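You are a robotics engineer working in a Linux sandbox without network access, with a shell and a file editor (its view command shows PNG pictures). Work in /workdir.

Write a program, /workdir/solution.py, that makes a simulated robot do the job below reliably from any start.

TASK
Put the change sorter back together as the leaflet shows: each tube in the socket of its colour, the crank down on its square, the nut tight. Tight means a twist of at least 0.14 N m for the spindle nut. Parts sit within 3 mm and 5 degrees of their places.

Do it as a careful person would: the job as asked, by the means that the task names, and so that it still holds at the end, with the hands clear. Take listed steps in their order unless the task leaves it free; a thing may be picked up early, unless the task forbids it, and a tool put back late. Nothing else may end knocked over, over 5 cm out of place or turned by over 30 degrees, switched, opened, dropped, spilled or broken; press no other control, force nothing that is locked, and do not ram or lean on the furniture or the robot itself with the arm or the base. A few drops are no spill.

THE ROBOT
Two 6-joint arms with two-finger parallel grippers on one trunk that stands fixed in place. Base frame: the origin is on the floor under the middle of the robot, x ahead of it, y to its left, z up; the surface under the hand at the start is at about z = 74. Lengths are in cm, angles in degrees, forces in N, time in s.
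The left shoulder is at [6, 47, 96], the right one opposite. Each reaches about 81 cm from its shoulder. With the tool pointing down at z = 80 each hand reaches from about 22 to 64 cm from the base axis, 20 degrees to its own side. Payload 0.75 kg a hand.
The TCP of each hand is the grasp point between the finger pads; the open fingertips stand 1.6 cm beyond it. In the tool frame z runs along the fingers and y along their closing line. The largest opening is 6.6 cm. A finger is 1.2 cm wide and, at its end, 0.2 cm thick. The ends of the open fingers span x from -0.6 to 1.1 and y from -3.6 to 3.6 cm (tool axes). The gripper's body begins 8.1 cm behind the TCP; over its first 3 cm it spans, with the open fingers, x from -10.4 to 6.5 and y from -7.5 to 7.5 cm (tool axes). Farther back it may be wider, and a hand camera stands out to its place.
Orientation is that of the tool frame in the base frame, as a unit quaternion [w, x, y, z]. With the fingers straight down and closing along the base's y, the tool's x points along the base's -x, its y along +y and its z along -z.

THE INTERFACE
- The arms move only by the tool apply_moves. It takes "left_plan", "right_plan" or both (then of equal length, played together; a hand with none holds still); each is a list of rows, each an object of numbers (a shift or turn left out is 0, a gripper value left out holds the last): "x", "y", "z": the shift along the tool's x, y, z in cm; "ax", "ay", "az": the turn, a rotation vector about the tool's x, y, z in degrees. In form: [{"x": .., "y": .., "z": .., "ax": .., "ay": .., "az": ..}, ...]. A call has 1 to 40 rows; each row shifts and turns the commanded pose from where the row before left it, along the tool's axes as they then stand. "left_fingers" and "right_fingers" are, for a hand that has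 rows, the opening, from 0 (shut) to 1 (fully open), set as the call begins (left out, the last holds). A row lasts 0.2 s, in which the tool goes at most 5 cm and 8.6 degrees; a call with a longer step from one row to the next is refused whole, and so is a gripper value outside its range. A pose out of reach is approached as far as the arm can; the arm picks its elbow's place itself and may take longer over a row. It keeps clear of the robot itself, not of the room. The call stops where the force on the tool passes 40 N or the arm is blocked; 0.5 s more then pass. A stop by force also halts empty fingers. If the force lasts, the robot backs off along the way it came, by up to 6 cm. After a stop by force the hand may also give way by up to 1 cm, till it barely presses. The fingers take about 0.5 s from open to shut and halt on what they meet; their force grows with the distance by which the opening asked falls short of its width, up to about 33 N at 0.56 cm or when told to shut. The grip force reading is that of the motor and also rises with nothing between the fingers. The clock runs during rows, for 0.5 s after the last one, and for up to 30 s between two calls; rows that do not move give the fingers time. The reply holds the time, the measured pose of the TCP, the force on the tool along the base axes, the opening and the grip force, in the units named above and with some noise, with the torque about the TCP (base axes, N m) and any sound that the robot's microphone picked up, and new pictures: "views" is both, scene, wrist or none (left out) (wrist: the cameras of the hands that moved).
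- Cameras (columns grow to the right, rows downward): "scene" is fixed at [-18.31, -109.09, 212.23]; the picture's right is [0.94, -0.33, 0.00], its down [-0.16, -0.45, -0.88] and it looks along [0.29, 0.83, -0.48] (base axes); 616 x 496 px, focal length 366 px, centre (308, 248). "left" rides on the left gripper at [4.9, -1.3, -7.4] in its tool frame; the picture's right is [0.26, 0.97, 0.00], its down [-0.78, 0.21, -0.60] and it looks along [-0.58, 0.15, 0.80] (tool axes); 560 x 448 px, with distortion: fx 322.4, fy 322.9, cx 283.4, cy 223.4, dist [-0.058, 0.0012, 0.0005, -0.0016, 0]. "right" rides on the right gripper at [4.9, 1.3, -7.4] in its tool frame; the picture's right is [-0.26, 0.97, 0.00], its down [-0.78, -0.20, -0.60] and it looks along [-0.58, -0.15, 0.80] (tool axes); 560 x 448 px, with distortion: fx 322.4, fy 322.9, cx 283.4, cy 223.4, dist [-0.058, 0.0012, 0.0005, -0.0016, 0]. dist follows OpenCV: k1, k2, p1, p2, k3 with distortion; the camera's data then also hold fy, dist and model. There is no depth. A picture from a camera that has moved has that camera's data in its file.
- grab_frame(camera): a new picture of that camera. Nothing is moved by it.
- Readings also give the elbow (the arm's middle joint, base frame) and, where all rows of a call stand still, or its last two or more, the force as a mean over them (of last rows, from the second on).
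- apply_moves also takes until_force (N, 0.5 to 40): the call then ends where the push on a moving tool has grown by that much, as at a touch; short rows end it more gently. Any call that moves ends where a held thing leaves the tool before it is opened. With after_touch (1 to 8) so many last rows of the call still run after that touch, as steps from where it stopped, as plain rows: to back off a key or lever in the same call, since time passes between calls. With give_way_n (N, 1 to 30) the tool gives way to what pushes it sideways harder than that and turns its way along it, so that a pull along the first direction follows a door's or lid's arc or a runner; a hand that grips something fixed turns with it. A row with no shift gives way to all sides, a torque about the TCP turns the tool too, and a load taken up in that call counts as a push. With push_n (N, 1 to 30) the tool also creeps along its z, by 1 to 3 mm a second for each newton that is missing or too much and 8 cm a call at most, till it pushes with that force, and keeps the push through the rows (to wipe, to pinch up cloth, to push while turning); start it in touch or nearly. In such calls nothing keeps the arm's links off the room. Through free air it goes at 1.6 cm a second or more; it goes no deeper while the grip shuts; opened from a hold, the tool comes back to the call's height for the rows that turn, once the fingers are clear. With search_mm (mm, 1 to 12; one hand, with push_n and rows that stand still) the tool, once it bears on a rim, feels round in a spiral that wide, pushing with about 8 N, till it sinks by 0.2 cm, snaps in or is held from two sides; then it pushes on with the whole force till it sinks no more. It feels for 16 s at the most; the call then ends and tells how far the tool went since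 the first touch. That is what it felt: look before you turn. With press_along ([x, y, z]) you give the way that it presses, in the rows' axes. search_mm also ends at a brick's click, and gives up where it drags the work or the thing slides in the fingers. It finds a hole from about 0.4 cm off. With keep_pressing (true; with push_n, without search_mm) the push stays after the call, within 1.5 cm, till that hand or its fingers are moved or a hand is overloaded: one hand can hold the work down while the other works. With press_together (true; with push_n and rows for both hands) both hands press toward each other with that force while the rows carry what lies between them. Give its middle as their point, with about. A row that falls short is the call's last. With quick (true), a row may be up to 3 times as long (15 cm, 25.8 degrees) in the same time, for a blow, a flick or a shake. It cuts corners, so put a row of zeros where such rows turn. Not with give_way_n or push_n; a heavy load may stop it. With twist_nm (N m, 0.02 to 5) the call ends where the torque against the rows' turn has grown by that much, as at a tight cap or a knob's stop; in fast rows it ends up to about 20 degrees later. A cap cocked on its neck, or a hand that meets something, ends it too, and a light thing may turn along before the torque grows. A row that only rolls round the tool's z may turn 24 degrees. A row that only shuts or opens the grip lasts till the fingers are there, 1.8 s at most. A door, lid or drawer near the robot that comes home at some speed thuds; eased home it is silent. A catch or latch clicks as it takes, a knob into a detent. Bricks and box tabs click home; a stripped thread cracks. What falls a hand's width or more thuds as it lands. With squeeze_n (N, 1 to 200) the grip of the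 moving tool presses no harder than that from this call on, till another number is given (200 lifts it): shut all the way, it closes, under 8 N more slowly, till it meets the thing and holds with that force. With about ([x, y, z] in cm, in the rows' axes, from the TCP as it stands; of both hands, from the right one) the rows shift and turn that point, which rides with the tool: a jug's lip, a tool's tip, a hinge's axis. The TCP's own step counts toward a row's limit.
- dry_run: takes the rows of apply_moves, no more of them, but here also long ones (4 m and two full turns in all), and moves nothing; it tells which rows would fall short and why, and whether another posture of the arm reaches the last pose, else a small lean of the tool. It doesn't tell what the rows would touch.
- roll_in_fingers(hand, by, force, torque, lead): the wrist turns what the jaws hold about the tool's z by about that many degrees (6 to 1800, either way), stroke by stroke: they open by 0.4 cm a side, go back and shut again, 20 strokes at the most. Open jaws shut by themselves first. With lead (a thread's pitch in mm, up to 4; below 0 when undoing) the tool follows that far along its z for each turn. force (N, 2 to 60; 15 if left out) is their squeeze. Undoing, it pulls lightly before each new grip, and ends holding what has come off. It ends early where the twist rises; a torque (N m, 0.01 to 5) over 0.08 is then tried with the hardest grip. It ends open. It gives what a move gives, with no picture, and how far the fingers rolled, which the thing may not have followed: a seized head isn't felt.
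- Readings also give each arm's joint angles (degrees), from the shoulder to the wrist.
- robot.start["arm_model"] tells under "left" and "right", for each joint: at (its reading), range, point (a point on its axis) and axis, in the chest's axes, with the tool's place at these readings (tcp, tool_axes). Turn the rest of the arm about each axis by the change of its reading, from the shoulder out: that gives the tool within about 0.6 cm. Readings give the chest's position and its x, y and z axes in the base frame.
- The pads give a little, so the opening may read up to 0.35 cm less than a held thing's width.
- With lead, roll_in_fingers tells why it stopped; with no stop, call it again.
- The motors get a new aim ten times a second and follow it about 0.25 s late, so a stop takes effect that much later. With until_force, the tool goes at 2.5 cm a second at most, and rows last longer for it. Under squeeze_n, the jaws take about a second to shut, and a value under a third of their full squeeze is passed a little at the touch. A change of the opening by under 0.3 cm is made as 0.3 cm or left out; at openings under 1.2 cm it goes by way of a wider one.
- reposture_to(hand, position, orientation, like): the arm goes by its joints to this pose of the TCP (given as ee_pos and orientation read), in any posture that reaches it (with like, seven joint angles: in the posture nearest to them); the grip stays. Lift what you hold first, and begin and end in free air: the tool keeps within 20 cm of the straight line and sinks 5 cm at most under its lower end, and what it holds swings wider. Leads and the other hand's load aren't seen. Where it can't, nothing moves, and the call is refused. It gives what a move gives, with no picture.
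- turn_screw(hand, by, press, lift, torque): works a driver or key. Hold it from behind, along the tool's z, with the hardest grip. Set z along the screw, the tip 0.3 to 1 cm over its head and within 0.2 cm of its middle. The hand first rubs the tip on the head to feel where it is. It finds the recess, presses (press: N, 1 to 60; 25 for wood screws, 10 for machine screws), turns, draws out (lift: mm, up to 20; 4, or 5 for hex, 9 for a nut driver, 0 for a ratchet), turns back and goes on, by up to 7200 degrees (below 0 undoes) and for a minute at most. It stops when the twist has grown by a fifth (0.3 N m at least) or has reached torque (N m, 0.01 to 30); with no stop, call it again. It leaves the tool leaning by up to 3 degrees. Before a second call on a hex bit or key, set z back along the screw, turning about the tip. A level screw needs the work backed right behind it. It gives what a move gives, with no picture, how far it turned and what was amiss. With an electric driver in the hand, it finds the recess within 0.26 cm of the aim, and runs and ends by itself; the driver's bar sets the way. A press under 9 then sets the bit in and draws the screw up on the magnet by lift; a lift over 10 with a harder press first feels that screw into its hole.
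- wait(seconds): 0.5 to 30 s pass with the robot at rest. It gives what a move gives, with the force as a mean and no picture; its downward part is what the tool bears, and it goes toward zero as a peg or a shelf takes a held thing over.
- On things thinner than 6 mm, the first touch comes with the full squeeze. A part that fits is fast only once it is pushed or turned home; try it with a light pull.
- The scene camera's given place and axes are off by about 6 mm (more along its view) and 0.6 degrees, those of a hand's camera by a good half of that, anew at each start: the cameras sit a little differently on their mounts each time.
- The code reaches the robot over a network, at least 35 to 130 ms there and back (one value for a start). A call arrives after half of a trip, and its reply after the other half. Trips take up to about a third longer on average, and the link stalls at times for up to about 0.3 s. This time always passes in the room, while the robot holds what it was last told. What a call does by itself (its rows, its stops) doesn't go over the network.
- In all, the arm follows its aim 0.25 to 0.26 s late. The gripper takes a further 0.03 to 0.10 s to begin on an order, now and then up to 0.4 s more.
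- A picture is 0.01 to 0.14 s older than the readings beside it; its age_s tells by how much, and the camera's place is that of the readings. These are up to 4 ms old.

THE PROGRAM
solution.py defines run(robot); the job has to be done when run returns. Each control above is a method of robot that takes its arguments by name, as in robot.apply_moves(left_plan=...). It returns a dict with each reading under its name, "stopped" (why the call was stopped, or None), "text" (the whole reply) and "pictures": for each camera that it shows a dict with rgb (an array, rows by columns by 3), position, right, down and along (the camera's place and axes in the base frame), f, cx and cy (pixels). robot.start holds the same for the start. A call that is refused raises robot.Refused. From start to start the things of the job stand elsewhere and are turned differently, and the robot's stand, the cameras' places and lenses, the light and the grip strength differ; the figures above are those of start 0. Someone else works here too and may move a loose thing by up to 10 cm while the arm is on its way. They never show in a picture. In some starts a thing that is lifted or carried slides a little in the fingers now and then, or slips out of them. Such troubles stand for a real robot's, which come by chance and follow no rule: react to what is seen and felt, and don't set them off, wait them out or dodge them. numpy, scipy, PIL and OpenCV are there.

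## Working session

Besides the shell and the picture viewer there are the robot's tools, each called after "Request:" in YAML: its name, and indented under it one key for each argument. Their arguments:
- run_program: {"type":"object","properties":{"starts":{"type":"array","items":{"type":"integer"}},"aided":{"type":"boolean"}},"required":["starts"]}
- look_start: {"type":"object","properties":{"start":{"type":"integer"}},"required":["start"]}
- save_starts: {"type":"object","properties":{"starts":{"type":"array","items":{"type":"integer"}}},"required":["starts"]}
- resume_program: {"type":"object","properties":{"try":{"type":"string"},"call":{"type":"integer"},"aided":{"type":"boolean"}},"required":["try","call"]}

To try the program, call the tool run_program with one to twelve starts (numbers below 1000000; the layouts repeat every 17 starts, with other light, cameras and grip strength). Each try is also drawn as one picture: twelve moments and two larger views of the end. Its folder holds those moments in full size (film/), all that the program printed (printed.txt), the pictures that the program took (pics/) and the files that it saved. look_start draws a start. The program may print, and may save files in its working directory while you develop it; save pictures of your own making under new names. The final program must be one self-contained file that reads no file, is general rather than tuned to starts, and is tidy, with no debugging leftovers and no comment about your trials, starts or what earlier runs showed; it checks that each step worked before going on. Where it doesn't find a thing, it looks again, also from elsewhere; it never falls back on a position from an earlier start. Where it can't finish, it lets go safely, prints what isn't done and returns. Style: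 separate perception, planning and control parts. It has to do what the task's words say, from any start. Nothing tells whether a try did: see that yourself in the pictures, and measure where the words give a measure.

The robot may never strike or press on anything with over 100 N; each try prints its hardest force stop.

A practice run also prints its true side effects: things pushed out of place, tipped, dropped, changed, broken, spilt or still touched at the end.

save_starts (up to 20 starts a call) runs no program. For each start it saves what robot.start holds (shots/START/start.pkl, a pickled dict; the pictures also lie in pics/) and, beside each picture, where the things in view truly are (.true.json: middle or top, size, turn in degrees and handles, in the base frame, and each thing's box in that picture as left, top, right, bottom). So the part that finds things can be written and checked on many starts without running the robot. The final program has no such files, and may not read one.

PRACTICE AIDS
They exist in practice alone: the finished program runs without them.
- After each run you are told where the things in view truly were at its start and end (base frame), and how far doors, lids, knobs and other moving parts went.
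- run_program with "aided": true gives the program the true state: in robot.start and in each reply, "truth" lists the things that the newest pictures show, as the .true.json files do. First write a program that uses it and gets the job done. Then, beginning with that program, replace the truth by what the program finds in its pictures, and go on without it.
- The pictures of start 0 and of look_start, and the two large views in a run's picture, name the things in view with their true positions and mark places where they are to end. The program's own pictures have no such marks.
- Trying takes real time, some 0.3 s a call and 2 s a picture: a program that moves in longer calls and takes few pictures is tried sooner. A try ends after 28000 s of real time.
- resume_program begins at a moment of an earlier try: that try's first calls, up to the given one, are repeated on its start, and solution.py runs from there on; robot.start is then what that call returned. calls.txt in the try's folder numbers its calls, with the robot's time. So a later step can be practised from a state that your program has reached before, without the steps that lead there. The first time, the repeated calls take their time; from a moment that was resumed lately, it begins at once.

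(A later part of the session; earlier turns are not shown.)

```bash
cd /workdir; cat src/e_planning.py src/f_control.py
```

```text
# =============================================================================
# Planning
# =============================================================================

APPROACH = 7.0      # how far behind a grasp the hand stops to look
LIFT = 4.0          # how far a part is lifted from where it stood
HOVER = 1.2         # how far above its first touch a part is held to be looked at
OPEN_ROOM = 2.2     # how far from everything a hand stays while it travels
STROKE_WORTH = 800  # the cost of a stroke, times its span

# The spans of distance, and of angle from the vertical, from which to look.
ViewStyle = namedtuple('ViewStyle', 'distances slants may_stay')
SURVEY_VIEW = ViewStyle((38, 46), (0, 30), False)
CLOSE_VIEW = ViewStyle((22, 36), (5, 35), False)
SIDE_VIEW = ViewStyle((20, 42), (35, 75), True)

# offset: how the part's frame is turned, by its symmetry or by tipping it, for the grasp.
Transfer = namedtuple('Transfer', 'cost hand grasp offset seat')


class Obstacles:
    """The table, and the bodies and balls that a hand has to keep clear of."""

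    def __init__(self, table, bodies, balls=None):
        self.table, self.bodies, self.balls = table, bodies, balls

    def clearance(self, centres, radii):
        """Least gap, up to 3 cm, that each set of balls leaves to the obstacles."""
        points = centres.reshape(-1, 3)
        radii = np.broadcast_to(radii, centres.shape[:-1]).ravel()
        gaps = np.minimum(points[:, 2] - self.table + 0.4 - radii, 3.0)
        for shape, pose in self.bodies:
            local = transform(inverse(pose), points)
            near = np.flatnonzero(((local > shape.low - 3 - radii[:, None])
                                   & (local < shape.high + 3 + radii[:, None])).all(1))
            gaps[near] = np.minimum(gaps[near], shape.distance(local[near]) - radii[near])
        if self.balls is not None:
            for centre, radius in zip(*self.balls):
                gaps = np.minimum(gaps, np.linalg.norm(points - centre, axis=1) - radii - radius - 3.0)
        return gaps.reshape(centres.shape[:-1]).min(-1)

    def hides(self, points, eye):
        """Which of the points something hides from the eye."""
        rays = unit(eye - points)
        hidden = np.zeros(len(points), bool)
        for shape, pose in self.bodies:
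            local = transform(inverse(pose), np.vstack([points + 0.5 * rays, eye]))
            hidden |= shape.hides(local[:-1], local[-1])
        if self.balls is not None:
            offsets = self.balls[0][:, None] - points
            along = np.clip((offsets * rays).sum(2), 0, np.linalg.norm(eye - points, axis=1))
            misses = np.linalg.norm(offsets - along[..., None] * rays, axis=2)
            hidden |= (misses < self.balls[1][:, None] + 0.4).any(0)
        return hidden

    def arm_clearance(self, linkage, joints, carried):
        return self.clearance(*linkage.balls(joints, carried))


def equivalents(pose, period):
    """The pose turned about its z by each multiple of the period."""
    return pose @ turn('z', np.arange(0, 360, period))


def station_costs(linkage, grasps, poses, rise, obstacles=None, letting_go=False, leeway=0.0):
    """Cost of each grasp (rows) on a part at each pose (columns), with the way to and from it.

    It is high near the ends of the arm's reach and near obstacles, and infinite beyond the leeway.
    """
    tools = poses[None] @ np.array([grasp.pose for grasp in grasps])[:, None]
    joints = linkage.solve(np.array([tools, tools @ shift(z=-2.5), tools @ shift(z=-APPROACH), shift(z=rise) @ tools]))
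    margin = np.minimum(joint_margin(joints) + 10 * leeway, (joints[..., 2] - JOINT_LOW[2] + 10 * leeway) / 3)
    costs = np.where(margin > 0.3, 12 / (np.maximum(margin, 0) + 1) + (joints[..., 3] / 90) ** 2, np.inf).max(0)
    if obstacles is not None:
        openings = np.array([release_opening(grasp.width) if letting_go else grasp.opening for grasp in grasps])
        for opening in np.unique(openings):
            chosen = np.isfinite(costs) & (openings == opening)[:, None]
            room = obstacles.arm_clearance(linkage, joints[:, chosen], hand_balls(opening)).min(0)
            costs[chosen] += np.where(room + leeway > 0.02, 4 * np.maximum(1 - room / 0.8, 0) ** 2, np.inf)
    return costs


def release_opening(width):
    return max(width + 0.6, 1.3)


def rise_over(seat):
    """How far above its place a part is held to be looked at."""
    return max([ledge.height for ledge in seat.ledges], default=0) + HOVER


def seat_costs(linkage, grasps, host, seat, obstacles=None, leeway=0.0):
    """Cost of each grasp (rows) at each of a seat's equal places (columns).

    On a thread it falls with the span of the clockwise stroke that can be made from there.
    """
    lowest = seat.slide - seat.thread
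    targets = equivalents(host @ seat.pose @ shift(z=lowest), seat.turns)
    costs = station_costs(linkage, grasps, targets, rise_over(seat) - lowest, obstacles, True, leeway)
    if not seat.thread:
        return costs
    spans = np.zeros_like(costs)
    for _ in range(180 // seat.turns):
        spans = (costs < 8) * np.roll((spans + seat.turns) * (costs < 8), 1, 1)
    return np.where(spans >= 45, STROKE_WORTH / np.maximum(spans, 1), np.inf)


def plan_transfer(linkages, part, pose, host, seat, obstacles, tips=(0,)):
    """The best hand and grasp to take a part from its pose to a seat, tipping it by one of the tips."""
    offsets = np.concatenate(equivalents(about((0, 0, STRIP_LEVEL), turn('x', tips))[:, None], part.symmetry))
    tip_costs = np.repeat(np.abs(tips) / 2, len(offsets) // len(tips))
    best = Transfer(np.inf, None, None, None, seat)
    for linkage in linkages:
        picks = station_costs(linkage, part.grasps, pose @ offsets, LIFT, obstacles) + tip_costs
        usable = np.flatnonzero(np.isfinite(picks.min(1)))
        if len(usable):
            grasps, picks = [part.grasps[i] for i in usable], picks[usable]
            costs = (0.5 * picks.min(1) + seat_costs(linkage, grasps, host, seat, obstacles).min(1)
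                     + [grasp.cost for grasp in grasps])
            i = costs.argmin()
            if costs[i] < best.cost:
                best = Transfer(costs[i], linkage.hand, grasps[i], offsets[picks[i].argmin()], seat)
    return best


def free_spots(part, obstacles, random):
    """Some poses on the table, in its frame, where a part can stand with room all round."""
    spots = np.array([(x, y, 0) for x in np.arange(27, 56, 2.0) for y in np.arange(-42, 43, 2.0)])
    extent = np.linalg.norm(part.shape.samples[:, :2], axis=1).max()
    room = Obstacles(0, obstacles.bodies).clearance((spots + [0, 0, obstacles.table + 1])[:, None], extent + 1)
    return shift(*random.permutation(spots[room > 2.0])[:70].T)


def plan_relay(linkages, part, pose, host, seat, obstacles, random):
    """A transfer to a spot on the table from which a second one reaches the seat."""
    table = shift(z=obstacles.table)
    spots = equivalents(free_spots(part, obstacles, random)[:, None], ROUND)
    legs = np.full((2, spots.shape[0] * spots.shape[1]), np.inf)
    for linkage in linkages:
        ends = (station_costs(linkage, part.grasps, equivalents(pose, part.symmetry), LIFT, obstacles),
                seat_costs(linkage, part.grasps, host, seat, obstacles))
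        for leg, end in zip(legs, ends):
            costs = end.min(1) + [grasp.cost for grasp in part.grasps]
            chosen = [i for i in np.argsort(costs)[:40] if np.isfinite(costs[i])]
            if chosen:
                middle = station_costs(linkage, [part.grasps[i] for i in chosen], table @ np.concatenate(spots), LIFT)
                np.minimum(leg, (middle + costs[chosen, None]).min(0), out=leg)
    totals = legs.reshape(2, len(spots), -1, part.symmetry // ROUND).min(2).sum(0)
    best = Transfer(np.inf, None, None, None, seat)
    for i in np.argsort(totals.min(1))[:8]:
        spot = spots[i, totals[i].argmin()]
        first = plan_transfer(linkages, part, pose, table, Seat('table', spot, part.symmetry), obstacles)
        cost = max(first.cost, plan_transfer(linkages, part, table @ spot, host, seat, obstacles).cost)
        if cost < best.cost:
            best = first._replace(cost=cost)
    return best


def plan_set_down(linkage, part, grasp, obstacles, random):
    """A seat on the table for a part that is held by this grasp."""
    seats = [Seat('table', spot, ROUND) for spot in free_spots(part, obstacles, random)[:30]]
    return min(seats, key=lambda seat: seat_costs(linkage, [grasp], shift(z=obstacles.table), seat, obstacles).min())


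def plan_route(linkage, start, goal, carried, obstacles):
    """Way points in joint angles that lead clear of the obstacles to the goal, or None."""
    def room(first, second):
        return obstacles.arm_clearance(linkage, linkage.line(first, second, 1.5, 5.0), carried).min()

    def gateways(joints):
        """Postures in the open that are easily reached from this one."""
        tool, here = linkage.tool(joints), obstacles.arm_clearance(linkage, joints, carried)
        inward = unit(SHOULDER[linkage.hand][:2] - tool[:2, 3])
        options = linkage.solve(np.array([shift(*(back * inward), up) @ tool @ shift(z=-draw)
                                          for up, back, draw in product((0, 3, 7, 12, 18, 26), (0, 7, 16), (0, 6))]))
        options[0] = joints
        options = options[joint_margin(options) > min(joint_margin(joints) - 0.1, 1)]
        options = options[obstacles.arm_clearance(linkage, options, carried) > OPEN_ROOM + 0.2]
        return [option for option in options if room(joints, option) > min(here - 0.35, 1.5)]

    routes = [[out, into] for out, into in product(gateways(start), gateways(goal))]
    routes.sort(key=lambda route: np.linalg.norm(np.diff([start, *route, goal], axis=0)[:, :5], axis=1).sum())
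    routes = routes[:20] + routes[20::5] + [[out, resting_joints(linkage), into] for out, into in routes[::11]]
    for route in routes:
        if all(room(first, second) > OPEN_ROOM for first, second in zip(route, route[1:])):
            return route + [goal]
    return None


def resting_joints(linkage):
    return linkage.solve(shift(24, 48 * SIDE[linkage.hand], 108) @ DOWN)


def plan_view(linkage, joints, lens, points, weights, style, obstacles, random, across=None):
    """Joint angles, best first, at which the hand's camera sees the most of the points.

    With across, the place of another camera, views that cross its line of sight are preferred.
    """
    count, middle = 5000, np.average(points, 0, weights)
    aims = points[random.choice(len(points), count, p=weights / weights.sum())]
    aims += random.uniform(0, 1, (count, 1)) * (middle - aims)
    cameras = (shift(*aims.T) @ turn('z', random.uniform(0, 360, count))
               @ turn('y', 180 - random.uniform(*style.slants, count))
               @ turn('z', random.uniform(0, 360, count))
               @ shift(z=-random.uniform(*style.distances, count))
               @ turn('x', random.uniform(-18, 4, count)))
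    mount = CAMERA_MOUNT[linkage.hand]
    angles = linkage.solve(cameras @ inverse(mount))
    usable = (joint_margin(angles) > 8) & (cameras[:, 0, 3] > 22) & (np.abs(cameras[:, 1, 3]) < 58)
    usable[usable] = obstacles.arm_clearance(linkage, angles[usable], hand_balls(FULL_OPENING)) > 2.9
    angles = angles[usable]
    if style.may_stay and obstacles.arm_clearance(linkage, joints, hand_balls(FULL_OPENING)) > 2.0:
        angles = np.vstack([angles, joints])
    cameras = linkage.tool(angles) @ mount

    sights = cameras[:, None, :3, 3] - points
    ranges = np.linalg.norm(sights, axis=2)
    slants = np.degrees(np.arccos(sights[..., 2] / ranges))
    fingers = lens.cover([(inverse(mount), FULL_OPENING)], 12)
    worth = (weights * lens.sees(transform(inverse(cameras), points), fingers, 15)
             * np.minimum(style.distances[0] / ranges, 1) * (slants < style.slants[1] + 18))
    travel = np.abs(angles - joints).max(1, initial=0)
    ease = np.where(travel > 0, 1 - travel / 500, 1.2)
    if across is not None:
        crossing = np.cross(unit(cameras[:, :3, 3] - middle), unit(across - middle))
        ease *= 0.3 + np.linalg.norm(crossing, axis=1)
    scores = {i: ease[i] * (worth[i] * ~obstacles.hides(points, cameras[i, :3, 3])).sum()
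              for i in np.argsort(-worth.sum(1) * ease)[:60]}
    return [angles[i] for i in sorted(scores, key=scores.get, reverse=True)[:6]]


# =============================================================================
# Control
# =============================================================================

HARDEST = 200       # the squeeze that sets the fingers no limit


class Trouble(Exception):
    """A step did not go as planned, and may be tried again."""


class Defeat(Exception):
    """The job cannot be finished."""


class Arm:
    """Drives one soft arm in joint angles, making up for its sag and its friction."""

    SAG = np.array([0, 1.3, 0.5, 0, 0, 0])
    FRICTION = np.array([0.25, 0.3, 0.3, 0.2, 0.25, 0.2])
    LOADED_FRICTION = np.array([0, 0.5, 0.25, 0, 0, 0])
    COMMAND_LOW = np.array([-174, -103, 15, -174, -104, -174])
    COMMAND_HIGH = np.array([174, 69.8, 177, 174, 125, 174])

    def __init__(self, robot, hand, on_reply):
        self.robot, self.hand, self.on_reply = robot, hand, on_reply
        self.nominal = Linkage(hand)
        # By joint: what its sag and its friction differ from the model, and the covariance of the two.
        self.lags = np.zeros((6, 2))
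        self.lag_spread = np.tile(np.diag([0.3, 0.15]) ** 2, (6, 1, 1))
        self.reply = robot.start
        self.command = self.joints = read_joints(hand, robot.start)

    def note(self, reply):
        self.reply, self.joints = reply, read_joints(self.hand, reply)
        self.opening = reply[self.hand + '_gripper_width']
        self.on_reply(reply)

    def _command_for(self, joints, heading=0):
        loads = joint_loads(joints)
        sag = self.SAG * loads + self.lags[:, 0]
        friction = self.FRICTION + self.LOADED_FRICTION * np.abs(loads) + self.lags[:, 1]
        return np.clip(joints - sag + friction * heading, self.COMMAND_LOW, self.COMMAND_HIGH)

    def _learn(self, start, goal, heading):
        """Corrects each moved joint's sag and friction by where it came to rest."""
        travel = np.abs(goal - start)
        self.lag_spread += np.diag([0.2, 0.06]) ** 2 * min(travel[:5].max() / 40 + 0.004, 1)
        for joint in np.flatnonzero(np.abs(heading) == 1):
            row, spread = np.array([1, -heading[joint]]), self.lag_spread[joint]
            gain = spread @ row / (row @ spread @ row + 0.17 ** 2)
            self.lags[joint] += gain * np.clip(self.joints[joint] - goal[joint], -1, 1)
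            self.lag_spread[joint] -= np.outer(gain, row @ spread)

    def take_over(self):
        """Sets the commanded pose outright, to where it holds the arm as it stands."""
        self.command = self._command_for(self.joints)
        pose = self.nominal.tool(self.command)
        orientation = np.roll(Rotation.from_matrix(pose[:3, :3]).as_quat(), 1)
        self.note(self.robot.reposture_to(hand=self.hand, position=pose[:3, 3].tolist(),
                                           orientation=orientation.tolist()))

    def _rows_to(self, command):
        """Rows from the last commanded pose to this one."""
        rows = []
        for joints in self.nominal.line(self.command, command, 4.8, 8.3):
            twist = pose_twist(inverse(self.nominal.tool(self.command)) @ self.nominal.tool(joints))
            values = np.r_[twist[:3], np.degrees(twist[3:])].tolist()
            rows.append(dict(zip(('x', 'y', 'z', 'ax', 'ay', 'az'), values)))
            self.command = joints
        return rows

    def _send(self, rows, **options):
        for first in range(0, len(rows), 40):
            last = first + 40 >= len(rows)
            chosen = {key: value for key, value in options.items() if last or key != 'views'}
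            self.note(self.robot.apply_moves(**{self.hand + '_plan': rows[first:first + 40]}, **chosen))
            stop = self.reply['stopped']
            if stop:
                self.take_over()
                raise Trouble(f'the {self.hand} arm was stopped ({stop})')

    def follow(self, path, dwell=1, learn=True, relax=True, **options):
        """Moves through these joint angles, one to a row, then eases off so that no joint creeps on."""
        start, rows, heading = self.joints, [], np.zeros(6)
        for previous, joints in zip([start, *path], path):
            heading = np.clip(heading + (joints - previous) / 0.12, -1, 1)
            rows += self._rows_to(self._command_for(joints, heading))
        rows += [{}] * dwell
        if relax:
            rows += self._rows_to(self._command_for(path[-1]))
        self._send(rows, **options)
        if learn:
            self._learn(start, path[-1], heading)

    def hold(self, rows=1, **options):
        """Stands still for some rows."""
        self._send([{}] * rows, **options)

    def set_fingers(self, opening, **options):
        self.hold(3, **{self.hand + '_fingers': min(opening / FULL_OPENING, 1.0)}, **options)

    def shut(self, squeeze=HARDEST):
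        self.set_fingers(0, squeeze_n=squeeze)

    def twist(self):
        """The torque about the vertical on the tool, with the joints' friction in it."""
        return self.reply[self.hand + '_wrist_torque'][2]
```

```bash
cd /workdir; cat src/g_workbench.py src/h_delivery.py
```

```text
# =============================================================================
# Control: both arms, with their cameras, among the parts
# =============================================================================

class Workbench:
    """Looks, and moves either hand clear of everything that is known to be on the table."""

    LEAFLET = Shape(9, Box((70, 100), (-60, 18), (0, 27), GLASS))
    CALIBRATION_LOOKS = 8

    def __init__(self, robot):
        self.robot = robot
        self.world = World(robot.start)
        self.vision = Vision(self.world, robot.start)
        self.arms = {hand: Arm(robot, hand, self.world.read) for hand in HANDS}
        self.random = np.random.default_rng(1)
        self.looks = 0
        self.last_poses = {'base': shift(45, 0, TABLE_LEVEL)}

    def held(self, hand):
        return [name for name in self.world.parts() if self.world.holders[name] == hand]

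    def missing(self):
        return [name for name in PARTS if not self.world.knows(name)]

    def obstacles(self, hand=None, without=(), ahead=()):
        """What may be in the way of a hand, with the postures ahead of the other; with no hand, the things alone."""
        world, table = self.world, self.world.pose('table')
        bodies = [(PARTS[name].shape, world.pose(name)) for name in world.parts()
                  if name not in without and world.holders[name] != hand]
        bodies.append((self.LEAFLET, table))
        if self.missing():
            height = max(PARTS[name].shape.high[2] for name in self.missing()) + 0.5
            bodies.append((Shape(9, Box((20, 95), (-70, 70), (0, height), GLASS)), table))
            bodies += [(PARTS[name].shape, self.last_poses[name]) for name in self.missing() if name in self.last_poses]
        balls = None
        if hand:
            other = OTHER_HAND[hand]
            postures = np.vstack([world.joints[other], *ahead])
            centres, radii = world.linkages[other].balls(postures, hand_balls(world.openings[other], coarse=True))
            balls = np.concatenate(centres), np.tile(radii, len(postures))
        return Obstacles(table[2, 3], bodies, balls)

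    def carried(self, hand, opening=None):
        """Balls, in the tool's axes, that cover a hand and what it holds."""
        balls = [hand_balls(max(opening or 0, self.world.openings[hand]))]
        for name in self.held(hand):
            points = transform(self.world.pose(name, hand), PARTS[name].shape.samples)
            balls.append(np.c_[points, np.full(len(points), 0.2)])
        return np.vstack(balls)

    def look(self, *hands):
        """Takes and reads pictures; returns the names of the parts that were seen."""
        reply = self.robot.apply_moves(views='wrist', **{hand + '_plan': [{}] for hand in hands})
        for arm in self.arms.values():
            arm.note(reply)
        for name in self.held('left') + self.held('right'):
            self.world.loosen(name, self.world.play(name, 0.04))
        self.pictures = [self.vision.develop(hand, reply['pictures'][hand]) for hand in hands]
        self.looks += 1
        if self.looks <= self.CALIBRATION_LOOKS:
            for picture in self.pictures:
                self.vision.calibrate(picture)
        return self.vision.update(self.pictures)

    def make_way(self, hand, postures):
        """Sends the other arm to rest if it is near any of these postures."""
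        if self.crowded(hand, postures):
            self.rest(OTHER_HAND[hand])

    def crowded(self, hand, joints):
        other_arm = Obstacles(0, [], self.obstacles(hand).balls)
        return other_arm.arm_clearance(self.world.linkages[hand], joints, self.carried(hand)).min() < 1.0

    def travel(self, hand, goal, opening=None, yield_way=True):
        """Takes an arm round the obstacles to these joint angles; tells if there was a way."""
        arm, linkage = self.arms[hand], self.world.linkages[hand]
        route = None
        if not self.crowded(hand, goal):
            route = plan_route(linkage, arm.joints, goal, self.carried(hand, opening), self.obstacles(hand))
        if route is None:
            return yield_way and self.rest(OTHER_HAND[hand]) and self.travel(hand, goal, opening, False)
        path = []
        for leg, (first, second) in enumerate(zip([arm.joints, *route], route)):
            if np.abs(second - first).max() > 0.01:
                line = linkage.line(first, second, 2.2 if leg in (0, len(route) - 1) else 4.2, 7.4)
                path += [(first + line[0]) / 2, *line[:-1], (np.vstack([first, line])[-2] + second) / 2, second]
        fingers = {} if opening is None or self.held(hand) else {hand + '_fingers': opening / FULL_OPENING}
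        arm.follow(path or [goal], **fingers)
        return True

    def rest(self, hand):
        return self.travel(hand, resting_joints(self.world.linkages[hand]), yield_way=False)

    def line_to(self, hand, pose, step):
        """Joint angles that take a tool straight to a pose."""
        start = self.world.pose(hand)
        twist = pose_twist(inverse(start) @ pose)
        count = int(np.max(np.divide(gap(start, pose), [step, 3 * step]))) + 1
        return self.reach(hand, np.array([start @ twist_pose(twist * (i + 1) / count) for i in range(count)]))

    def reach(self, hand, tools):
        path = self.world.linkages[hand].solve(tools)
        if joint_margin(path).min() < -4:
            raise Trouble(f'the {hand} hand cannot reach far enough')
        return path

    def glide(self, hand, pose, step=1.5, **options):
        self.arms[hand].follow(self.line_to(hand, pose, step), **options)

    def settle(self, hand, pose, tolerance, point=(0, 0, 0), tries=3):
        """Glides to a pose, and corrects until a point of the tool is near enough its place."""
        for _ in range(tries):
            self.glide(hand, pose)
            if gap(pose @ shift(*point), self.world.pose(hand) @ shift(*point))[0] < tolerance:
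                break

    def view(self, hand, points, weights, style, across=None, opening=FULL_OPENING, ahead=()):
        """Brings a hand's camera to where it sees the points; tells if it got there."""
        here = self.arms[hand].joints
        views = plan_view(self.world.linkages[hand], here, self.vision.lenses[hand],
                          points, weights, style, self.obstacles(hand, ahead=ahead), self.random, across)
        return any(np.allclose(joints, here) or self.travel(hand, joints, opening, False) for joints in views)

    def points_on(self, name, count):
        points = transform(self.world.pose(name), PARTS[name].shape.samples)
        return points[::len(points) // count + 1]

    def inspect(self, hand, name, style=CLOSE_VIEW):
        """Looks closely at a part; tells if it was seen."""
        points = self.points_on(name, 80)
        return self.view(hand, points, np.ones(len(points)), style) and name in self.look(hand)

    def lose(self, name):
        """Forgets where a part is."""
        note('lose', name)
        self.last_poses.update({each: self.world.pose(each) for each in self.world.parts()})
        self.world.forget(name)
        self.vision.misses[name] = 0

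    def survey(self, least_views=0):
        """Looks over the table from changing places until every part on it is accounted for."""
        world = self.world
        spots = TABLE_SPOTS + [0, 0, TABLE_LEVEL + 2]
        coverage = np.zeros(len(spots))
        for count in range(24):
            for name in world.parts():
                if self.vision.misses[name] >= 2 and world.holders[name] == 'table':
                    self.lose(name)
            if count >= least_views and not self.missing():
                return
            weights = 0.3 ** coverage
            for name in set(self.missing()) & set(self.last_poses):
                weights *= 1 + 12 * (np.linalg.norm(spots[:, :2] - self.last_poses[name][:2, 3], axis=1) < 14)
            if count % 3 == 0:
                hand = max(HANDS, key=lambda hand: weights @ (spots[:, 1] * SIDE[hand] > 0))
                self.rest(OTHER_HAND[hand])
            weights = weights * (spots[:, 1] * SIDE[hand] > -8) + 1e-9
            self.view(hand, spots, weights, SURVEY_VIEW, opening=FULL_OPENING - 1.2 * (count % 2))
            self.look(hand)
            camera, picture = world.pose(hand + ' camera'), self.pictures[0]
            local = transform(inverse(camera), spots)
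            ranges = np.linalg.norm(local, axis=1)
            coverage += (picture.lens.sees(local, picture.cover, 25) * np.minimum(45 / ranges, 1) ** 2
                         * (camera[2, 3] - spots[:, 2] > 0.66 * ranges))
        raise Defeat('not found: ' + ', '.join(self.missing()))


# =============================================================================
# Control: setting a part into its seat
# =============================================================================

def grasp_on(world, name):
    """The grasp by which a part is now held."""
    hand = world.holders[name]
    return Grasp(world.pose(hand, name), world.openings[hand], FULL_OPENING, 0)


class Station:
    """A hand at work on a part over its seat, with the other camera watching. Heights count from the seat."""

    def __init__(self, bench, name, seat, grasps):
        """Chooses the best of each hand's grasps, and of the seat's equal places."""
        self.bench, self.world, self.name, self.seat = bench, bench.world, name, seat
        choices = []
        for hand, options in grasps.items():
            costs = seat_costs(self.world.linkages[hand], options, self.world.pose(seat.host), seat,
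                               bench.obstacles(without=[name]), leeway=0.3)
            choices += [(row.min(), hand, grasp, row.argmin()) for grasp, row in zip(options, costs)]
        self.cost, self.hand, self.grasp, index = min(choices, key=lambda choice: choice[0] + choice[2].cost)
        self.place = equivalents(seat.pose, seat.turns)[index]
        self.span = STROKE_WORTH / self.cost if seat.thread else 0
        self.arm, self.linkage = bench.arms[self.hand], self.world.linkages[self.hand]
        self.cameras = (self.hand,) if seat.host == 'table' else HANDS
        note('station', name, seat.host, self.hand, self.cost, self.span)

    def frame(self):
        return self.world.pose(self.seat.host) @ self.place

    def grip(self):
        """The pose of the tool in the part's frame."""
        return self.grasp.pose

    def tool_at(self, height, aside=np.eye(4)):
        """The pose of the tool that holds the part at this height, and so far from over its place."""
        return self.frame() @ shift(z=height) @ aside @ self.grip()

    def offset(self):
        """The part's pose, seen from its place."""
        return inverse(self.frame()) @ self.world.pose(self.name)

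    def height(self):
        return self.offset()[2, 3]

    def ahead(self):
        """Postures that the arm is going to take."""
        low = self.tool_at(self.seat.slide, turn('z', -np.arange(0, self.span + 1, 15)))
        return self.linkage.solve(np.array([self.tool_at(rise_over(self.seat)), *low, *(low @ shift(z=-APPROACH))]))

    def watch(self):
        """Brings the other camera to where it sees the seat and the part, most of all its outer ends."""
        if self.seat.host == 'table':
            return
        own, base = PARTS[self.name].shape.samples, self.bench.points_on('base', 90)
        radii = np.linalg.norm(own[:, :2], axis=1)
        own = own[self.bench.random.choice(len(own), 50, p=radii ** 8 / (radii ** 8).sum())]
        own = transform(self.frame() @ shift(z=self.seat.ledges[-1].height + 0.5), own)
        nearness = 1 / (3 + np.linalg.norm(base - self.frame()[:3, 3], axis=1)) ** 2
        weights = np.r_[np.full(len(own), 1 / len(own)), nearness / nearness.sum()]
        self.bench.view(OTHER_HAND[self.hand], np.vstack([own, base]), weights, SIDE_VIEW,
                        self.world.pose(self.hand + ' camera')[:3, 3], ahead=self.ahead())

    def look(self, slide):
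        """Looks at the part and the base, which a slide of that length may have nudged."""
        self.world.loosen('base', on_table(slide / 3, slide))
        self.bench.look(*self.cameras)
        if self.bench.vision.misses['base'] >= 2:
            raise Trouble('the base is not where it was')


class Delivery(Station):
    """Takes a held part to a seat and sets it in."""

    # The way onto a ledge: the share of the lead, the height over it, the share of the tilt, the press in N.
    LANDING = [(1, 0.2, 1, 0), (1, 0, 1, 0), (0.3, -0.05, 1, 0.4), (-0.3, -0.1, 1, 0.7),
               (-1.2, -0.15, 1, 0.9), (-0.6, -0.2, 0.5, 0.9), (0, -0.3, 0, 0.8)]
    LEAD = 0.17
    TRIES = 8

    def __init__(self, bench, name, seat):
        super().__init__(bench, name, seat, {bench.world.holders[name]: [grasp_on(bench.world, name)]})

    def grip(self):
        return self.world.pose(self.hand, self.name)

    def is_past(self, ledge):
        corners = transform(self.offset(), np.pad(ledge.corners, [(0, 0), (0, 1)]))
        return corners[:, 2].max() < ledge.height - 0.25

    def look(self, slide):
        """Looks at the part, which may have slid that far in the fingers."""
        self.world.loosen(self.name, self.world.play(self.name, slide, slide / 4))
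        super().look(slide)

    def pressing(self, tool, force):
        """Joint angles at which the tool presses the part down with this force."""
        joints = self.bench.reach(self.hand, tool)
        return joints + force * self.linkage.bend(joints, self.world.pose(self.name)[:3, 3])

    def approach(self):
        """Carries the part over its seat and brings the other camera to watch."""
        bench, hover = self.bench, rise_over(self.seat)
        stops = self.linkage.solve(np.array([self.tool_at(hover + rise) for rise in np.arange(HOVER, 11)]))
        room = bench.obstacles(without=[self.name]).arm_clearance(self.linkage, stops, bench.carried(self.hand))
        bench.make_way(self.hand, self.ahead())
        best = (np.minimum(room, OPEN_ROOM + 0.3) - 9 * (joint_margin(stops) < 0)).argmax()
        if not bench.travel(self.hand, stops[best]):
            raise Trouble(f'no way to the seat of the {self.name}')
        self.watch()
        self.look(0.1)
        bench.glide(self.hand, self.tool_at(hover))
        self.look(0.03)

    def lower(self, height):
        """Lets the part down along its guides, a stretch at a time."""
        while self.height() > height + 2.4:
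            before = self.height()
            self.bench.glide(self.hand, self.tool_at(max(before - 2.4, height + 1.0)), 0.5, learn=False)
            self.look(0.08)
            note('lower', self.name, pose_twist(self.offset()))
            if self.height() > before - 0.3:
                raise Trouble(f'the {self.name} jams')

    def land(self, ledge):
        """Feels the part past a ledge: its low edge goes in first and is drawn against its side."""
        bench, turns = self.bench, self.seat.turns
        ways = turn('z', np.arange(turns / 2, 360, turns))[:, :3, 0]
        outward = ways[(ways @ inverse(self.frame())[:3] @ np.r_[SHOULDER[self.hand], 1]).argmin()] * (ledge.tilt != 0)
        for attempt in range(self.TRIES):
            stray = twist_pose(bench.random.normal(size=6) * min(attempt, 4) * [0.035, 0.035, 0, 0, 0, 0.006])

            def tool(lead, rise, tilt):
                turning = tilt * ledge.tilt * np.cross(outward, [0, 0, 1]) + [0, 0, lead * ledge.swing * (-1) ** attempt]
                aside = twist_pose(np.r_[lead * self.LEAD * outward, np.radians(turning)])
                return self.tool_at(ledge.height + rise, stray @ aside)

            bench.settle(self.hand, tool(1, 0.5, 1), 0.15, self.world.pose(self.name, self.hand)[:3, 3], 2)
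            note('aimed', self.name, pose_twist(self.offset()))
            self.arm.follow([self.pressing(tool(*row[:3]), row[3]) for row in self.LANDING], learn=False)
            self.look(0.08)
            note('landed', self.name, attempt, pose_twist(self.offset()), self.height() - ledge.height, self.is_past(ledge))
            if self.is_past(ledge):
                return
            self.rise_to(ledge.height + 0.8)
            self.look(0.05)
        raise Trouble(f'the {self.name} does not go in')

    def insert(self):
        """Takes the part past each ledge and down to its seat."""
        for ledge in self.seat.ledges:
            if not self.is_past(ledge):
                self.lower(ledge.height)
                self.land(ledge)
        self.lower(self.seat.slide)
        home = self.tool_at(min(self.seat.slide, self.height()))
        self.arm.follow([*self.bench.line_to(self.hand, home, 0.5), self.pressing(home, 0.6)], learn=False)
        note('home', self.name, pose_twist(self.offset()))
        if self.seat.thread:
            self.start_thread()

    def start_thread(self):
        """Gives the nut a first stroke, pressing it down, and tries with a light pull whether it has caught."""
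        self.arm.shut(8)
        turns = turn('z', -np.linspace(0, self.span, int(self.span / 6)))
        self.arm.follow([self.pressing(tool, 1.5) for tool in self.tool_at(0, turns)], learn=False)
        self.bench.glide(self.hand, self.tool_at(0.8, turns[-1]), 0.4, learn=False)
        self.look(0.15)
        note('pulled', pose_twist(self.offset()))
        if not self.is_past(self.seat.ledges[0]):
            raise Trouble('the thread has not caught')
        self.bench.glide(self.hand, self.tool_at(self.height(), turns[-1]), learn=False)

    def release(self):
        """Lets go of the part and draws the hand back."""
        world = self.world
        self.place = self.place @ turn('z', yaw_of(self.offset()))
        self.arm.set_fingers(release_opening(self.arm.opening) + 0.2)
        self.expect(max(self.height(), 0))
        self.bench.glide(self.hand, world.pose(self.hand) @ shift(z=-APPROACH), 1.0)

    def expect(self, drop=0.0):
        """Takes it that the part has gone into its place from this height."""
        spread = covariance((0.05, 0.05, 0.12 + drop / 3), (0.8, 0.8, 2))
        self.world.put(self.name, self.seat.host, self.place, on_table(0.3, 3) if self.seat.host == 'table' else spread)
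        self.bench.vision.misses[self.name] = 0

    def rise_to(self, height):
        rise = max(height - self.height(), 0.5)
        self.bench.glide(self.hand, shift(z=rise) @ self.world.pose(self.hand), 0.6, learn=False)
```

```bash
cd /workdir; cat src/i_tightening.py src/j_assembly.py; cat dev/e19.py dev/rec.py dev/mk.sh dev/lib.py dev/sm.sh dev/final.py
```

```text
# =============================================================================
# Control: running the nut down and tightening it
# =============================================================================

class Tightening(Station):
    """Turns the nut in strokes about the spindle. The pads slip on it, so that the squeeze limits the twist."""

    SQUEEZES = (3, 15, 24, HARDEST)
    WANTED_TWIST, LEAST_TWIST = 0.28, 0.2       # N m, over what the arm's friction gives
    OPENING, HEADROOM = 4.2, 0.15
    ROUNDS, HARD_ROUNDS = 45, 5

    def __init__(self, bench):
        super().__init__(bench, 'nut', SEATS['nut'], dict.fromkeys(HANDS, PARTS['nut'].grasps))
        if np.isinf(self.cost):
            raise Defeat('no hand can turn the nut')
        self.idle_twists = None

    def remaining(self):
        """How far the nut still has to go down."""
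        return self.height() + self.seat.thread

    def tools(self, angles, lift=0.0):
        """Poses of the tool round the nut, at these angles of the stroke."""
        return self.tool_at(self.height() + self.HEADROOM + lift, turn('z', -np.asarray(angles)))

    def look(self, slide):
        """Looks at the nut, which may have gone down that far, and the crank, which turns freely."""
        self.world.loosen('nut', covariance((0, 0, slide), 0))
        self.world.loosen('disc', covariance(0, (0, 0, 3)))
        super().look(slide)
        if self.bench.vision.misses['nut'] >= 2:
            raise Trouble('the nut is not on the spindle')

    def approach(self):
        """Brings the open fingers round the nut."""
        bench = self.bench
        bench.make_way(self.hand, self.ahead())
        if not bench.travel(self.hand, self.linkage.solve(self.tools(0) @ shift(z=-APPROACH)), self.OPENING):
            raise Trouble('no way to the nut')
        self.watch()
        self.look(0.2)
        bench.glide(self.hand, self.tools(0) @ shift(z=-2.5))
        self.look(0.1)
        bench.glide(self.hand, self.tools(0))

    def sweep(self, end, lift=0.0, **options):
        """Swings the hand about the spindle to this angle of the stroke."""
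        start = -yaw_of(inverse(self.tools(self.span / 2) @ inverse(self.grip()))
                        @ self.world.pose(self.hand) @ inverse(self.grip())) + self.span / 2
        angles = np.linspace(start, end, int(abs(end - start) / 7.5) + 2)[1:]
        self.arm.follow(self.bench.reach(self.hand, self.tools(angles, lift * (angles != end))), **options)

    def stroke(self, squeeze, stages):
        """One clockwise stroke, with open fingers if there is no squeeze; returns the twist after each stage."""
        twists = np.full(stages, np.nan)
        if gap(self.world.pose(self.hand), self.tools(0))[0] > 0.25:
            self.bench.glide(self.hand, self.tools(0), learn=False)
        if squeeze:
            self.arm.shut(squeeze)
        try:
            for stage in range(stages):
                self.sweep(self.span * (stage + 1) / stages, learn=False, relax=False)
                twists[stage] = self.arm.twist()
        except Trouble as trouble:
            note('stroke cut short', trouble)
        self.arm.set_fingers(self.OPENING)
        self.sweep(0, 0.2)
        return twists

    def measured_stroke(self, squeeze):
        """One stroke; returns the greatest twist in it, less that of a stroke with open fingers."""
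        stages = int(self.span / 25) + 1
        if self.idle_twists is None:
            self.idle_twists = self.stroke(None, stages)
        twists = self.stroke(squeeze, stages) - self.idle_twists
        note('twists', squeeze, twists, self.idle_twists)
        return np.nan_to_num(twists).max()

    def run(self):
        """Runs the nut down with a light squeeze, and squeezes harder each time it goes no further."""
        self.approach()
        advance, stalls, twist = THREAD_PITCH * self.span / 360, 0, 0
        for _ in range(self.ROUNDS):
            before = self.remaining()
            strokes = 1 if stalls else int(np.clip(before / advance + 1, 1, 3))
            if stalls:
                twist = max(twist, self.measured_stroke(self.SQUEEZES[min(stalls, len(self.SQUEEZES) - 1)]))
            else:
                for _ in range(strokes):
                    self.stroke(self.SQUEEZES[0], 1)
            self.look(0.1)
            note('strokes', strokes, stalls, self.remaining(), twist)
            if self.remaining() > 0.02 and before - self.remaining() > 0.4 * strokes * advance:
                stalls = twist = 0
            else:
                stalls += 1
            if twist >= self.WANTED_TWIST or stalls >= len(self.SQUEEZES) + self.HARD_ROUNDS:
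                break
        self.bench.glide(self.hand, self.world.pose(self.hand) @ shift(z=-APPROACH), 1.0)
        if self.remaining() > 0.2 or twist < self.LEAST_TWIST:
            raise Trouble('the nut is not tight')


# =============================================================================
# Control: the steps of the job
# =============================================================================

class Assembly:
    """Takes each part to its seat, in the leaflet's order."""

    ATTEMPTS = 10
    SHIELD_TIPS = np.arange(-42, 43, 6)

    def __init__(self, bench):
        self.bench, self.world = bench, bench.world

    def prepare(self):
        for arm in self.bench.arms.values():
            arm.take_over()
        self.bench.look(*HANDS)
        self.bench.survey(least_views=6)

    def is_seated(self, name, seat):
        """Whether a part is, as last seen, down on a seat all round."""
        if not self.world.knows(name) or self.world.holders[name] != seat.host:
            return False
        part, offset = PARTS[name], inverse(seat.pose) @ self.world.pose(name, seat.host)
        offset = shift(z=np.clip(-offset[2, 3], 0, seat.thread)) @ offset
        level = part.key[1][2]
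        points = [(0, 0, level), *product(*zip(part.shape.low[:2], part.shape.high[:2]), [level])]
        moves = transform(offset, np.array(points)) - points
        return (np.abs(moves[:, 2]).max() < 0.4 and np.linalg.norm(moves[0]) < 0.5
                and abs(wrap(yaw_of(offset), seat.turns)) < 10)

    def plan(self, name):
        """The transfer that takes a part to its seat, or nearer to it."""
        bench, world, seat = self.bench, self.world, SEATS[name]
        task = (world.linkages.values(), PARTS[name], world.pose(name), world.pose(seat.host), seat,
                bench.obstacles(without=[name]))
        if name == 'shield':
            return plan_transfer(*task, self.SHIELD_TIPS)
        direct = plan_transfer(*task)
        if direct.cost < 9:
            return direct
        relay = plan_relay(*task, bench.random)
        return relay if relay.cost + 3 < direct.cost else direct

    def pick(self, name, transfer):
        """Takes hold of a part and lifts it clear."""
        bench, world, hand, grasp = self.bench, self.world, transfer.hand, transfer.grasp
        arm, linkage = bench.arms[hand], world.linkages[hand]
        note('pick', name, hand, transfer.cost, 'lean %.0f tip %.0f' % (180 - lean_of(grasp.pose), lean_of(transfer.offset)), transfer.seat.host)

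        def taken():
            return world.pose(name) @ transfer.offset

        def tool(back):
            return taken() @ grasp.pose @ shift(z=-back)

        postures = linkage.solve(np.array([tool(APPROACH), tool(0)]))
        bench.make_way(hand, postures)
        if not bench.travel(hand, postures[0], grasp.opening):
            raise Trouble(f'no way to the {name}')
        if name not in bench.look(hand):
            bench.vision.misses[name] += 1
            raise Trouble(f'the {name} is not where it was')
        if np.isinf(station_costs(linkage, [grasp], taken()[None], LIFT, bench.obstacles(without=[name]), leeway=0.2)):
            raise Trouble(f'the {name} has been moved')
        bench.glide(hand, tool(3.5))
        bench.look(hand)
        if bench.vision.misses[name]:
            raise Trouble(f'the {name} is not where it was')
        bench.settle(hand, tool(0), 0.15)
        miss = pose_twist(inverse(world.pose(hand)) @ tool(0)) * [1, 0, 1, 0, 1, 0]
        if lean_of(transfer.offset) > 1:
            bench.glide(hand, shift(*(world.pose(name) - taken())[:2, 3]) @ tool(0), 0.5, learn=False)
        arm.shut()
        note('grip', name, arm.opening, grasp.width, miss)
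        if not (self.grips(hand, name) and arm.opening < grasp.width + 0.35):
            bench.vision.misses[name] += 1
            raise Trouble(f'the fingers missed the {name}')
        world.put(name, hand, twist_pose(miss) @ inverse(grasp.pose), 0)
        pivot = adjoint(shift(*grasp.pose[:3, 3]))
        world.loosen(name, world.play(name, 0.15, 0.04) + pivot @ covariance(0, (0, 0, PARTS[name].swivel)) @ pivot.T)
        bench.glide(hand, shift(*LIFT * world.pose(name)[:3, 2]) @ world.pose(hand), 1.0)
        bench.look(hand)

    def deliver(self, name, seat):
        """Takes a held part to a seat; if its grasp is no good for that, back to the table."""
        delivery = Delivery(self.bench, name, seat)
        if np.isinf(delivery.cost):
            delivery = Delivery(self.bench, name, self.parking(name))
        delivery.approach()
        checkpoint('hover ' + name)
        try:
            delivery.insert()
        except Trouble as trouble:
            note('trouble in seat', trouble)
            if self.grips(delivery.hand, name):
                delivery.rise_to(rise_over(delivery.seat))
                raise
        delivery.release()
        self.confirm(delivery)

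    def confirm(self, delivery):
        """Looks, if need be from several sides, whether a part has gone into its place."""
        bench, name = self.bench, delivery.name
        seen = name in bench.look(*delivery.cameras)
        for hand in (delivery.hand, OTHER_HAND[delivery.hand], delivery.hand):
            note('released', name, seen, pose_twist(delivery.offset()), self.is_seated(name, delivery.seat))
            if seen and (delivery.seat.host == 'table' or self.is_seated(name, delivery.seat)):
                return
            delivery.expect(0.5)
            seen = bench.inspect(hand, name)
        if not seen:
            bench.lose(name)

    def parking(self, name):
        """A seat where a held part can be left."""
        if name == 'shield':
            return STAND_SEAT
        return plan_set_down(self.world.linkages[self.world.holders[name]], PARTS[name], grasp_on(self.world, name),
                             self.bench.obstacles(without=[name]), self.bench.random)

    def grips(self, hand, name):
        return self.bench.arms[hand].opening > max(PARTS[name].grasps[0].width - 0.6, 0.08)

    def recover(self):
        """Brings the hands, and what is known of them, back to a safe state."""
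        bench, world = self.bench, self.world
        for hand, arm in bench.arms.items():
            arm.hold()
            for name in bench.held(hand):
                if not self.grips(hand, name):
                    bench.lose(name)
            room = bench.obstacles().arm_clearance(world.linkages[hand], arm.joints, bench.carried(hand))
            if room < 1.5 and not bench.held(hand):
                arm.set_fingers(min(arm.opening + 1.0, FULL_OPENING))
                bench.glide(hand, world.pose(hand) @ shift(z=-APPROACH), 1.0)

    def fit(self, name):
        bench, world, seat = self.bench, self.world, SEATS[name]
        for attempt in range(self.ATTEMPTS):
            try:
                bench.survey()
                if self.is_seated(name, SEATS[name]):
                    if SEATS[name].thread:
                        Tightening(bench).run()
                    return
                if world.holders[name] not in HANDS:
                    transfer = self.plan(name)
                    if transfer.hand is None:
                        raise Defeat(f'no grasp for the {name}')
                    seat = transfer.seat
                    self.pick(name, transfer)
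                self.deliver(name, seat)
            except Trouble as trouble:
                note('trouble', trouble)
                self.recover()
        raise Defeat(f'the {name} could not be fitted')

    def withdraw(self):
        """Sets down what the hands still hold, and takes them clear of the work."""
        for _ in range(3):
            try:
                self.recover()
                for hand in HANDS:
                    for name in self.bench.held(hand):
                        self.deliver(name, self.parking(name))
                if all([self.bench.rest(hand) for hand in HANDS]):
                    return
            except Trouble as trouble:
                print(f'While clearing the hands: {trouble}.')

    def run(self):
        """Does the job as far as it can; returns the parts that are not fitted."""
        pending = list(SEATS)
        try:
            self.prepare()
            checkpoint('surveyed')
            for name in SEATS:
                self.fit(name)
                pending.remove(name)
                checkpoint('done ' + name)
            for hand in HANDS:
                self.bench.inspect(hand, 'base')
        except (Trouble, Defeat) as reason:
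            print(f'Stopped: {reason}.')
        self.withdraw()
        return [name for name, seat in SEATS.items() if name in pending or not self.is_seated(name, seat)]


def run(robot):
    undone = Assembly(Workbench(robot)).run()
    print('Not done: ' + ', '.join(undone) + '.' if undone else 'The change sorter is together and its nut is tight.')
_tight0=Tightening.approach
def run(robot):
    j=begin(robot)
    try: note('UNDONE',j.run())
    except Exception: note(_tb.format_exc())

# ---- dev only: recorder, checkpoints
import pickle as _pk, time as _tm, os as _os, glob as _gl, traceback as _tb, copy as _cp
np.set_printoptions(precision=2,suppress=True,linewidth=200)
class Rec:
    def __init__(s,robot):
        s._r=robot;s.Refused=robot.Refused;s.start=robot.start;s.n=0;s.f=open('rec.pkl','wb');s.t0=_tm.time();s._put('start',{},robot.start)
    def _put(s,name,kw,r):
        r=dict(r);s.clock=r.get('clock',0);s.last=r
        if r.get('pictures'): r['pictures']={k:{**v,'rgb':cv2.imencode('.png',v['rgb'],[cv2.IMWRITE_PNG_COMPRESSION,1])[1]} for k,v in r['pictures'].items()}
        _pk.dump((name,kw,r,_tm.time()-s.t0),s.f);s.f.flush()
    def note(s,tag,x): _pk.dump(('note',tag,x,_tm.time()-s.t0),s.f);s.f.flush()
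    def __getattr__(s,name):
        def call(**kw):
            s.n+=1;r=getattr(s._r,name)(**kw);s._put(name,kw,r);return r
        return call
_G={}
def _fmt(x):
    if isinstance(x,np.ndarray) and x.shape==(6,): return '[%.2f %.2f %.2f | %.1f %.1f %.1f]'%(*x[:3],*np.degrees(x[3:]))
    return '%.2f'%x if isinstance(x,float) else str(x)
def note(*a):
    r=_G['robot'];open('log.txt','a').write('%3d %4.0f '%(r.n,r.clock)+' '.join(map(_fmt,a))+'\n')
def _plain(o,skip=()):
    return {k:v for k,v in o.__dict__.items() if k not in skip}
def _state():
    j=_G['job'];b=j.bench;w=b.world
    return dict(world=_plain(w,['linkages']),errors={h:w.linkages[h].errors for h in HANDS},vision=_plain(b.vision,['world','lenses','log']),
      lenses={h:_plain(b.vision.lenses[h]) for h in HANDS},arms={h:_plain(b.arms[h],['robot','on_reply','nominal','reply']) for h in HANDS},
      bench=_plain(b,['robot','world','vision','arms','pictures']),job=_plain(j,['bench','world']))
def _restore(robot,S):
    class R0: pass
    r0=R0();r0.start=dict(robot.start);r0.start['pictures']={h:dict(f=1,cx=1,cy=1,rgb=np.zeros((2,2,3))) for h in HANDS}
    b=Workbench(r0);j=Assembly(b);b.robot=robot;w=b.world;w.__dict__.update(S['world']);b.vision.__dict__.update(S['vision']);b.__dict__.update(S['bench']);j.__dict__.update(S['job'])
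    for h in HANDS: w.linkages[h].errors=S['errors'][h];b.vision.lenses[h].__dict__.update(S['lenses'][h]);b.arms[h].__dict__.update(S['arms'][h]);b.arms[h].robot=robot
    return j
def checkpoint(tag):
    r=_G['robot'];_pk.dump(_state(),open('cp_%d.pkl'%r.n,'wb'));note('CHECKPOINT',tag)
_look0=Workbench.look
def _look(self,*hands):
    self.vision.log=[];r=_look0(self,*hands);rb=_G['robot'];w=self.world
    rb.note('look',dict(n=rb.n,state=_state(),log=[(h,n,tuple(s)) for h,n,s in self.vision.log]))
    open('looks.txt','a').write('%3d '%rb.n+' '.join('%s:%s %.2f/%.2f/%.2f%s'%(h[0],n[:4],s.shown,s.edges,s.colours,'' if is_good(s) else '!') for h,n,s in self.vision.log)+'\n')
    return r
Workbench.look=_look
def begin(robot,resume=None):
    robot=_G['robot']=Rec(robot)
    if resume:
        robot.n=resume[1];j=_restore(robot,_pk.load(open(_gl.glob('/workdir/runs/%s*'%resume[0])[0]+'/cp_%d.pkl'%resume[1],'rb')))
    else: j=Assembly(Workbench(robot))
    _G['job']=j;return j
#!/bin/sh
cd /workdir; cat src/*.py dev/rec.py $1 > solution.py; python3 -c "import ast;ast.parse(open('solution.py').read())"
"""dev: loads the src modules into one namespace"""
import os;os.environ['OMP_NUM_THREADS']=os.environ['OPENBLAS_NUM_THREADS']='1'
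import glob,sys,time,pickle
sys.path.insert(0,'/workdir/dev')
for _f in sorted(glob.glob('/workdir/src/*.py')): exec(compile(open(_f).read(),_f,'exec'))
np.set_printoptions(precision=2,suppress=True,linewidth=200)
TRUE={'change sorter base':'base','front shield':'shield','coin rail':'rail','hopper bowl':'bowl','pocket disc':'disc','hand crank':'crank','spindle nut':'nut','shield stand':'stand'}
def true_poses(things):
    out={}
    for t in things:
        n=TRUE.get(t['name'],t['name']);T=shift(*t['centre'][:2],t['foot_top_z'][0])@turn('z',t['yaw'])
        out[n]=T@{'bowl':shift(y=0.45),'crank':shift(x=-0.88)}.get(n,shift())
    if 'shield' in out and 'stand' not in out: out['stand']=out['shield']@shift(z=-.4)
    return out
def layout(s):
    import json
    return true_poses([t for c in ('scene','left','right') for t in json.load(open(f'/workdir/shots/{s%17}/pics/000_{c}.true.json'))['things']])
def records(run):
    d=run if os.path.isdir(str(run)) else glob.glob('/workdir/runs/%s*'%run)[0]
    out=[]
    with open(d+'/rec.pkl','rb') as f:
        while True:
            try: x=pickle.load(f)
            except (EOFError,pickle.UnpicklingError): break
            if x[0]!='note' and x[2].get('pictures'):
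                for v in x[2]['pictures'].values(): v['rgb']=cv2.imdecode(v['rgb'],1)
            out.append(x)
    return out
def montage(ims,cols,path='/workdir/v/a.png',scale=1,labels=None):
    ims=[cv2.resize(i,None,fx=scale,fy=scale,interpolation=cv2.INTER_AREA if scale<1 else cv2.INTER_CUBIC) for i in ims]
    h=max(i.shape[0] for i in ims);w=max(i.shape[1] for i in ims);out=np.zeros((h*-(-len(ims)//cols),w*cols,3),np.uint8)
    for k,i in enumerate(ims):
        y,x=k//cols*h,k%cols*w;out[y:y+i.shape[0],x:x+i.shape[1]]=i[:,:,::-1]
        cv2.putText(out,str(k if labels is None else labels[k]),(x+2,y+14),0,0.5,(0,255,255),1)
    cv2.imwrite(path,out)
def views(run):
    """(hand, reply) of each wrist picture"""
    return [(h,x[2]) for x in records(run) if x[0]!='note' and x[2].get('pictures') for h in x[2]['pictures'] if h!='scene']
def overlay(pic,items,scale=2):
    im=np.clip(pic.image*135,0,255).astype(np.uint8);im=cv2.resize(im,None,fx=scale,fy=scale,interpolation=cv2.INTER_CUBIC)
    for k,(sh,T) in enumerate(items):
        t=trace(sh,T,pic,[x for j,x in enumerate(items) if j!=k])
        for p,w in zip(t.pixels,t.weights): cv2.circle(im,tuple(np.round(((p+0.5)*scale-0.5)*16).astype(int)),10,(255,255,0) if w>.5 else (255,0,255),-1,cv2.LINE_AA,4)
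    return im
def overlay_world(world,pic,scale=2): return overlay(pic,[(PARTS[n].shape,world.pose(n,pic.hand+' camera')) for n in world.parts()],scale)
def plot(series,w=560,h=300,title=''):
    """series: list of (x,y,colour)"""
    X=np.concatenate([s[0] for s in series]);Y=np.concatenate([s[1] for s in series]);im=np.full((h,w,3),255,np.uint8)
    x0,x1,y0,y1=X.min(),X.max()+1e-9,Y.min(),Y.max()+1e-9
    for x,y,c in series:
        P=np.c_[(np.array(x)-x0)/(x1-x0)*(w-20)+10,h-10-(np.array(y)-y0)/(y1-y0)*(h-30)].astype(np.int32)
        cv2.polylines(im,[P],False,c,1)
        for p in P: cv2.circle(im,tuple(map(int,p)),2,c,-1)
    cv2.putText(im,'%s x %.2f..%.2f y %.2f..%.2f'%(title,x0,x1,y0,y1),(30,14),0,.45,(0,0,0),1);return im
def load_job(run,n=None):
    """job as it was after the look at call n (or the last), and that look's pictures"""
    R=records(run);G={'Workbench':type('W',(),{'look':0}),'np':np}
    looks=[(i,x[2]) for i,x in enumerate(R) if x[0]=='note' and x[1]=='look' and (n is None or x[2]['n']<=n)];i,L=looks[-1]
    src=open('/workdir/dev/rec.py').read();src=src[src.index('def _restore'):src.index('def checkpoint')];exec(src,globals())
    reply=[x for x in R[:i] if x[0]=='apply_moves'][-1][2]
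    class Rb: start=reply
    j=_restore(Rb,L['state']);pics=[j.bench.vision.develop(h,reply['pictures'][h]) for h in HANDS if h in reply['pictures']];j.bench.pictures=pics
    return j,pics
def note(*a): print(*[np.r_[x[:3],np.degrees(x[3:])] if isinstance(x,np.ndarray) and x.shape==(6,) else x for x in a])
def checkpoint(*a): pass
#!/bin/sh
# usage: sm.sh runprefix : notable lines of each log
for d in /workdir/runs/$1*; do echo "== $d $(tail -1 $d/log.txt | cut -c1-100)"; grep -E "rouble|TROUBLE|lose|False|Error|table|twists|cut short" $d/log.txt | cut -c1-130; done
"""builds the final solution.py: src without the dev notes"""
import glob,re,ast,sys
s=''.join(open(f).read() for f in sorted(glob.glob('/workdir/src/*.py')))
s=re.sub(r'(?m)^\s*(note|checkpoint)\(.*\)\n','',s) if False else ''.join(l for l in s.splitlines(True) if not re.match(r'\s*(note\(|checkpoint\(|self\.log\b)',l))
s=re.sub(r"except Trouble as trouble:\n(?!\s*print)","except Trouble:\n",s)
ast.parse(s);open(sys.argv[1] if sys.argv[1:] else '/workdir/solution.py','w').write(s)
```

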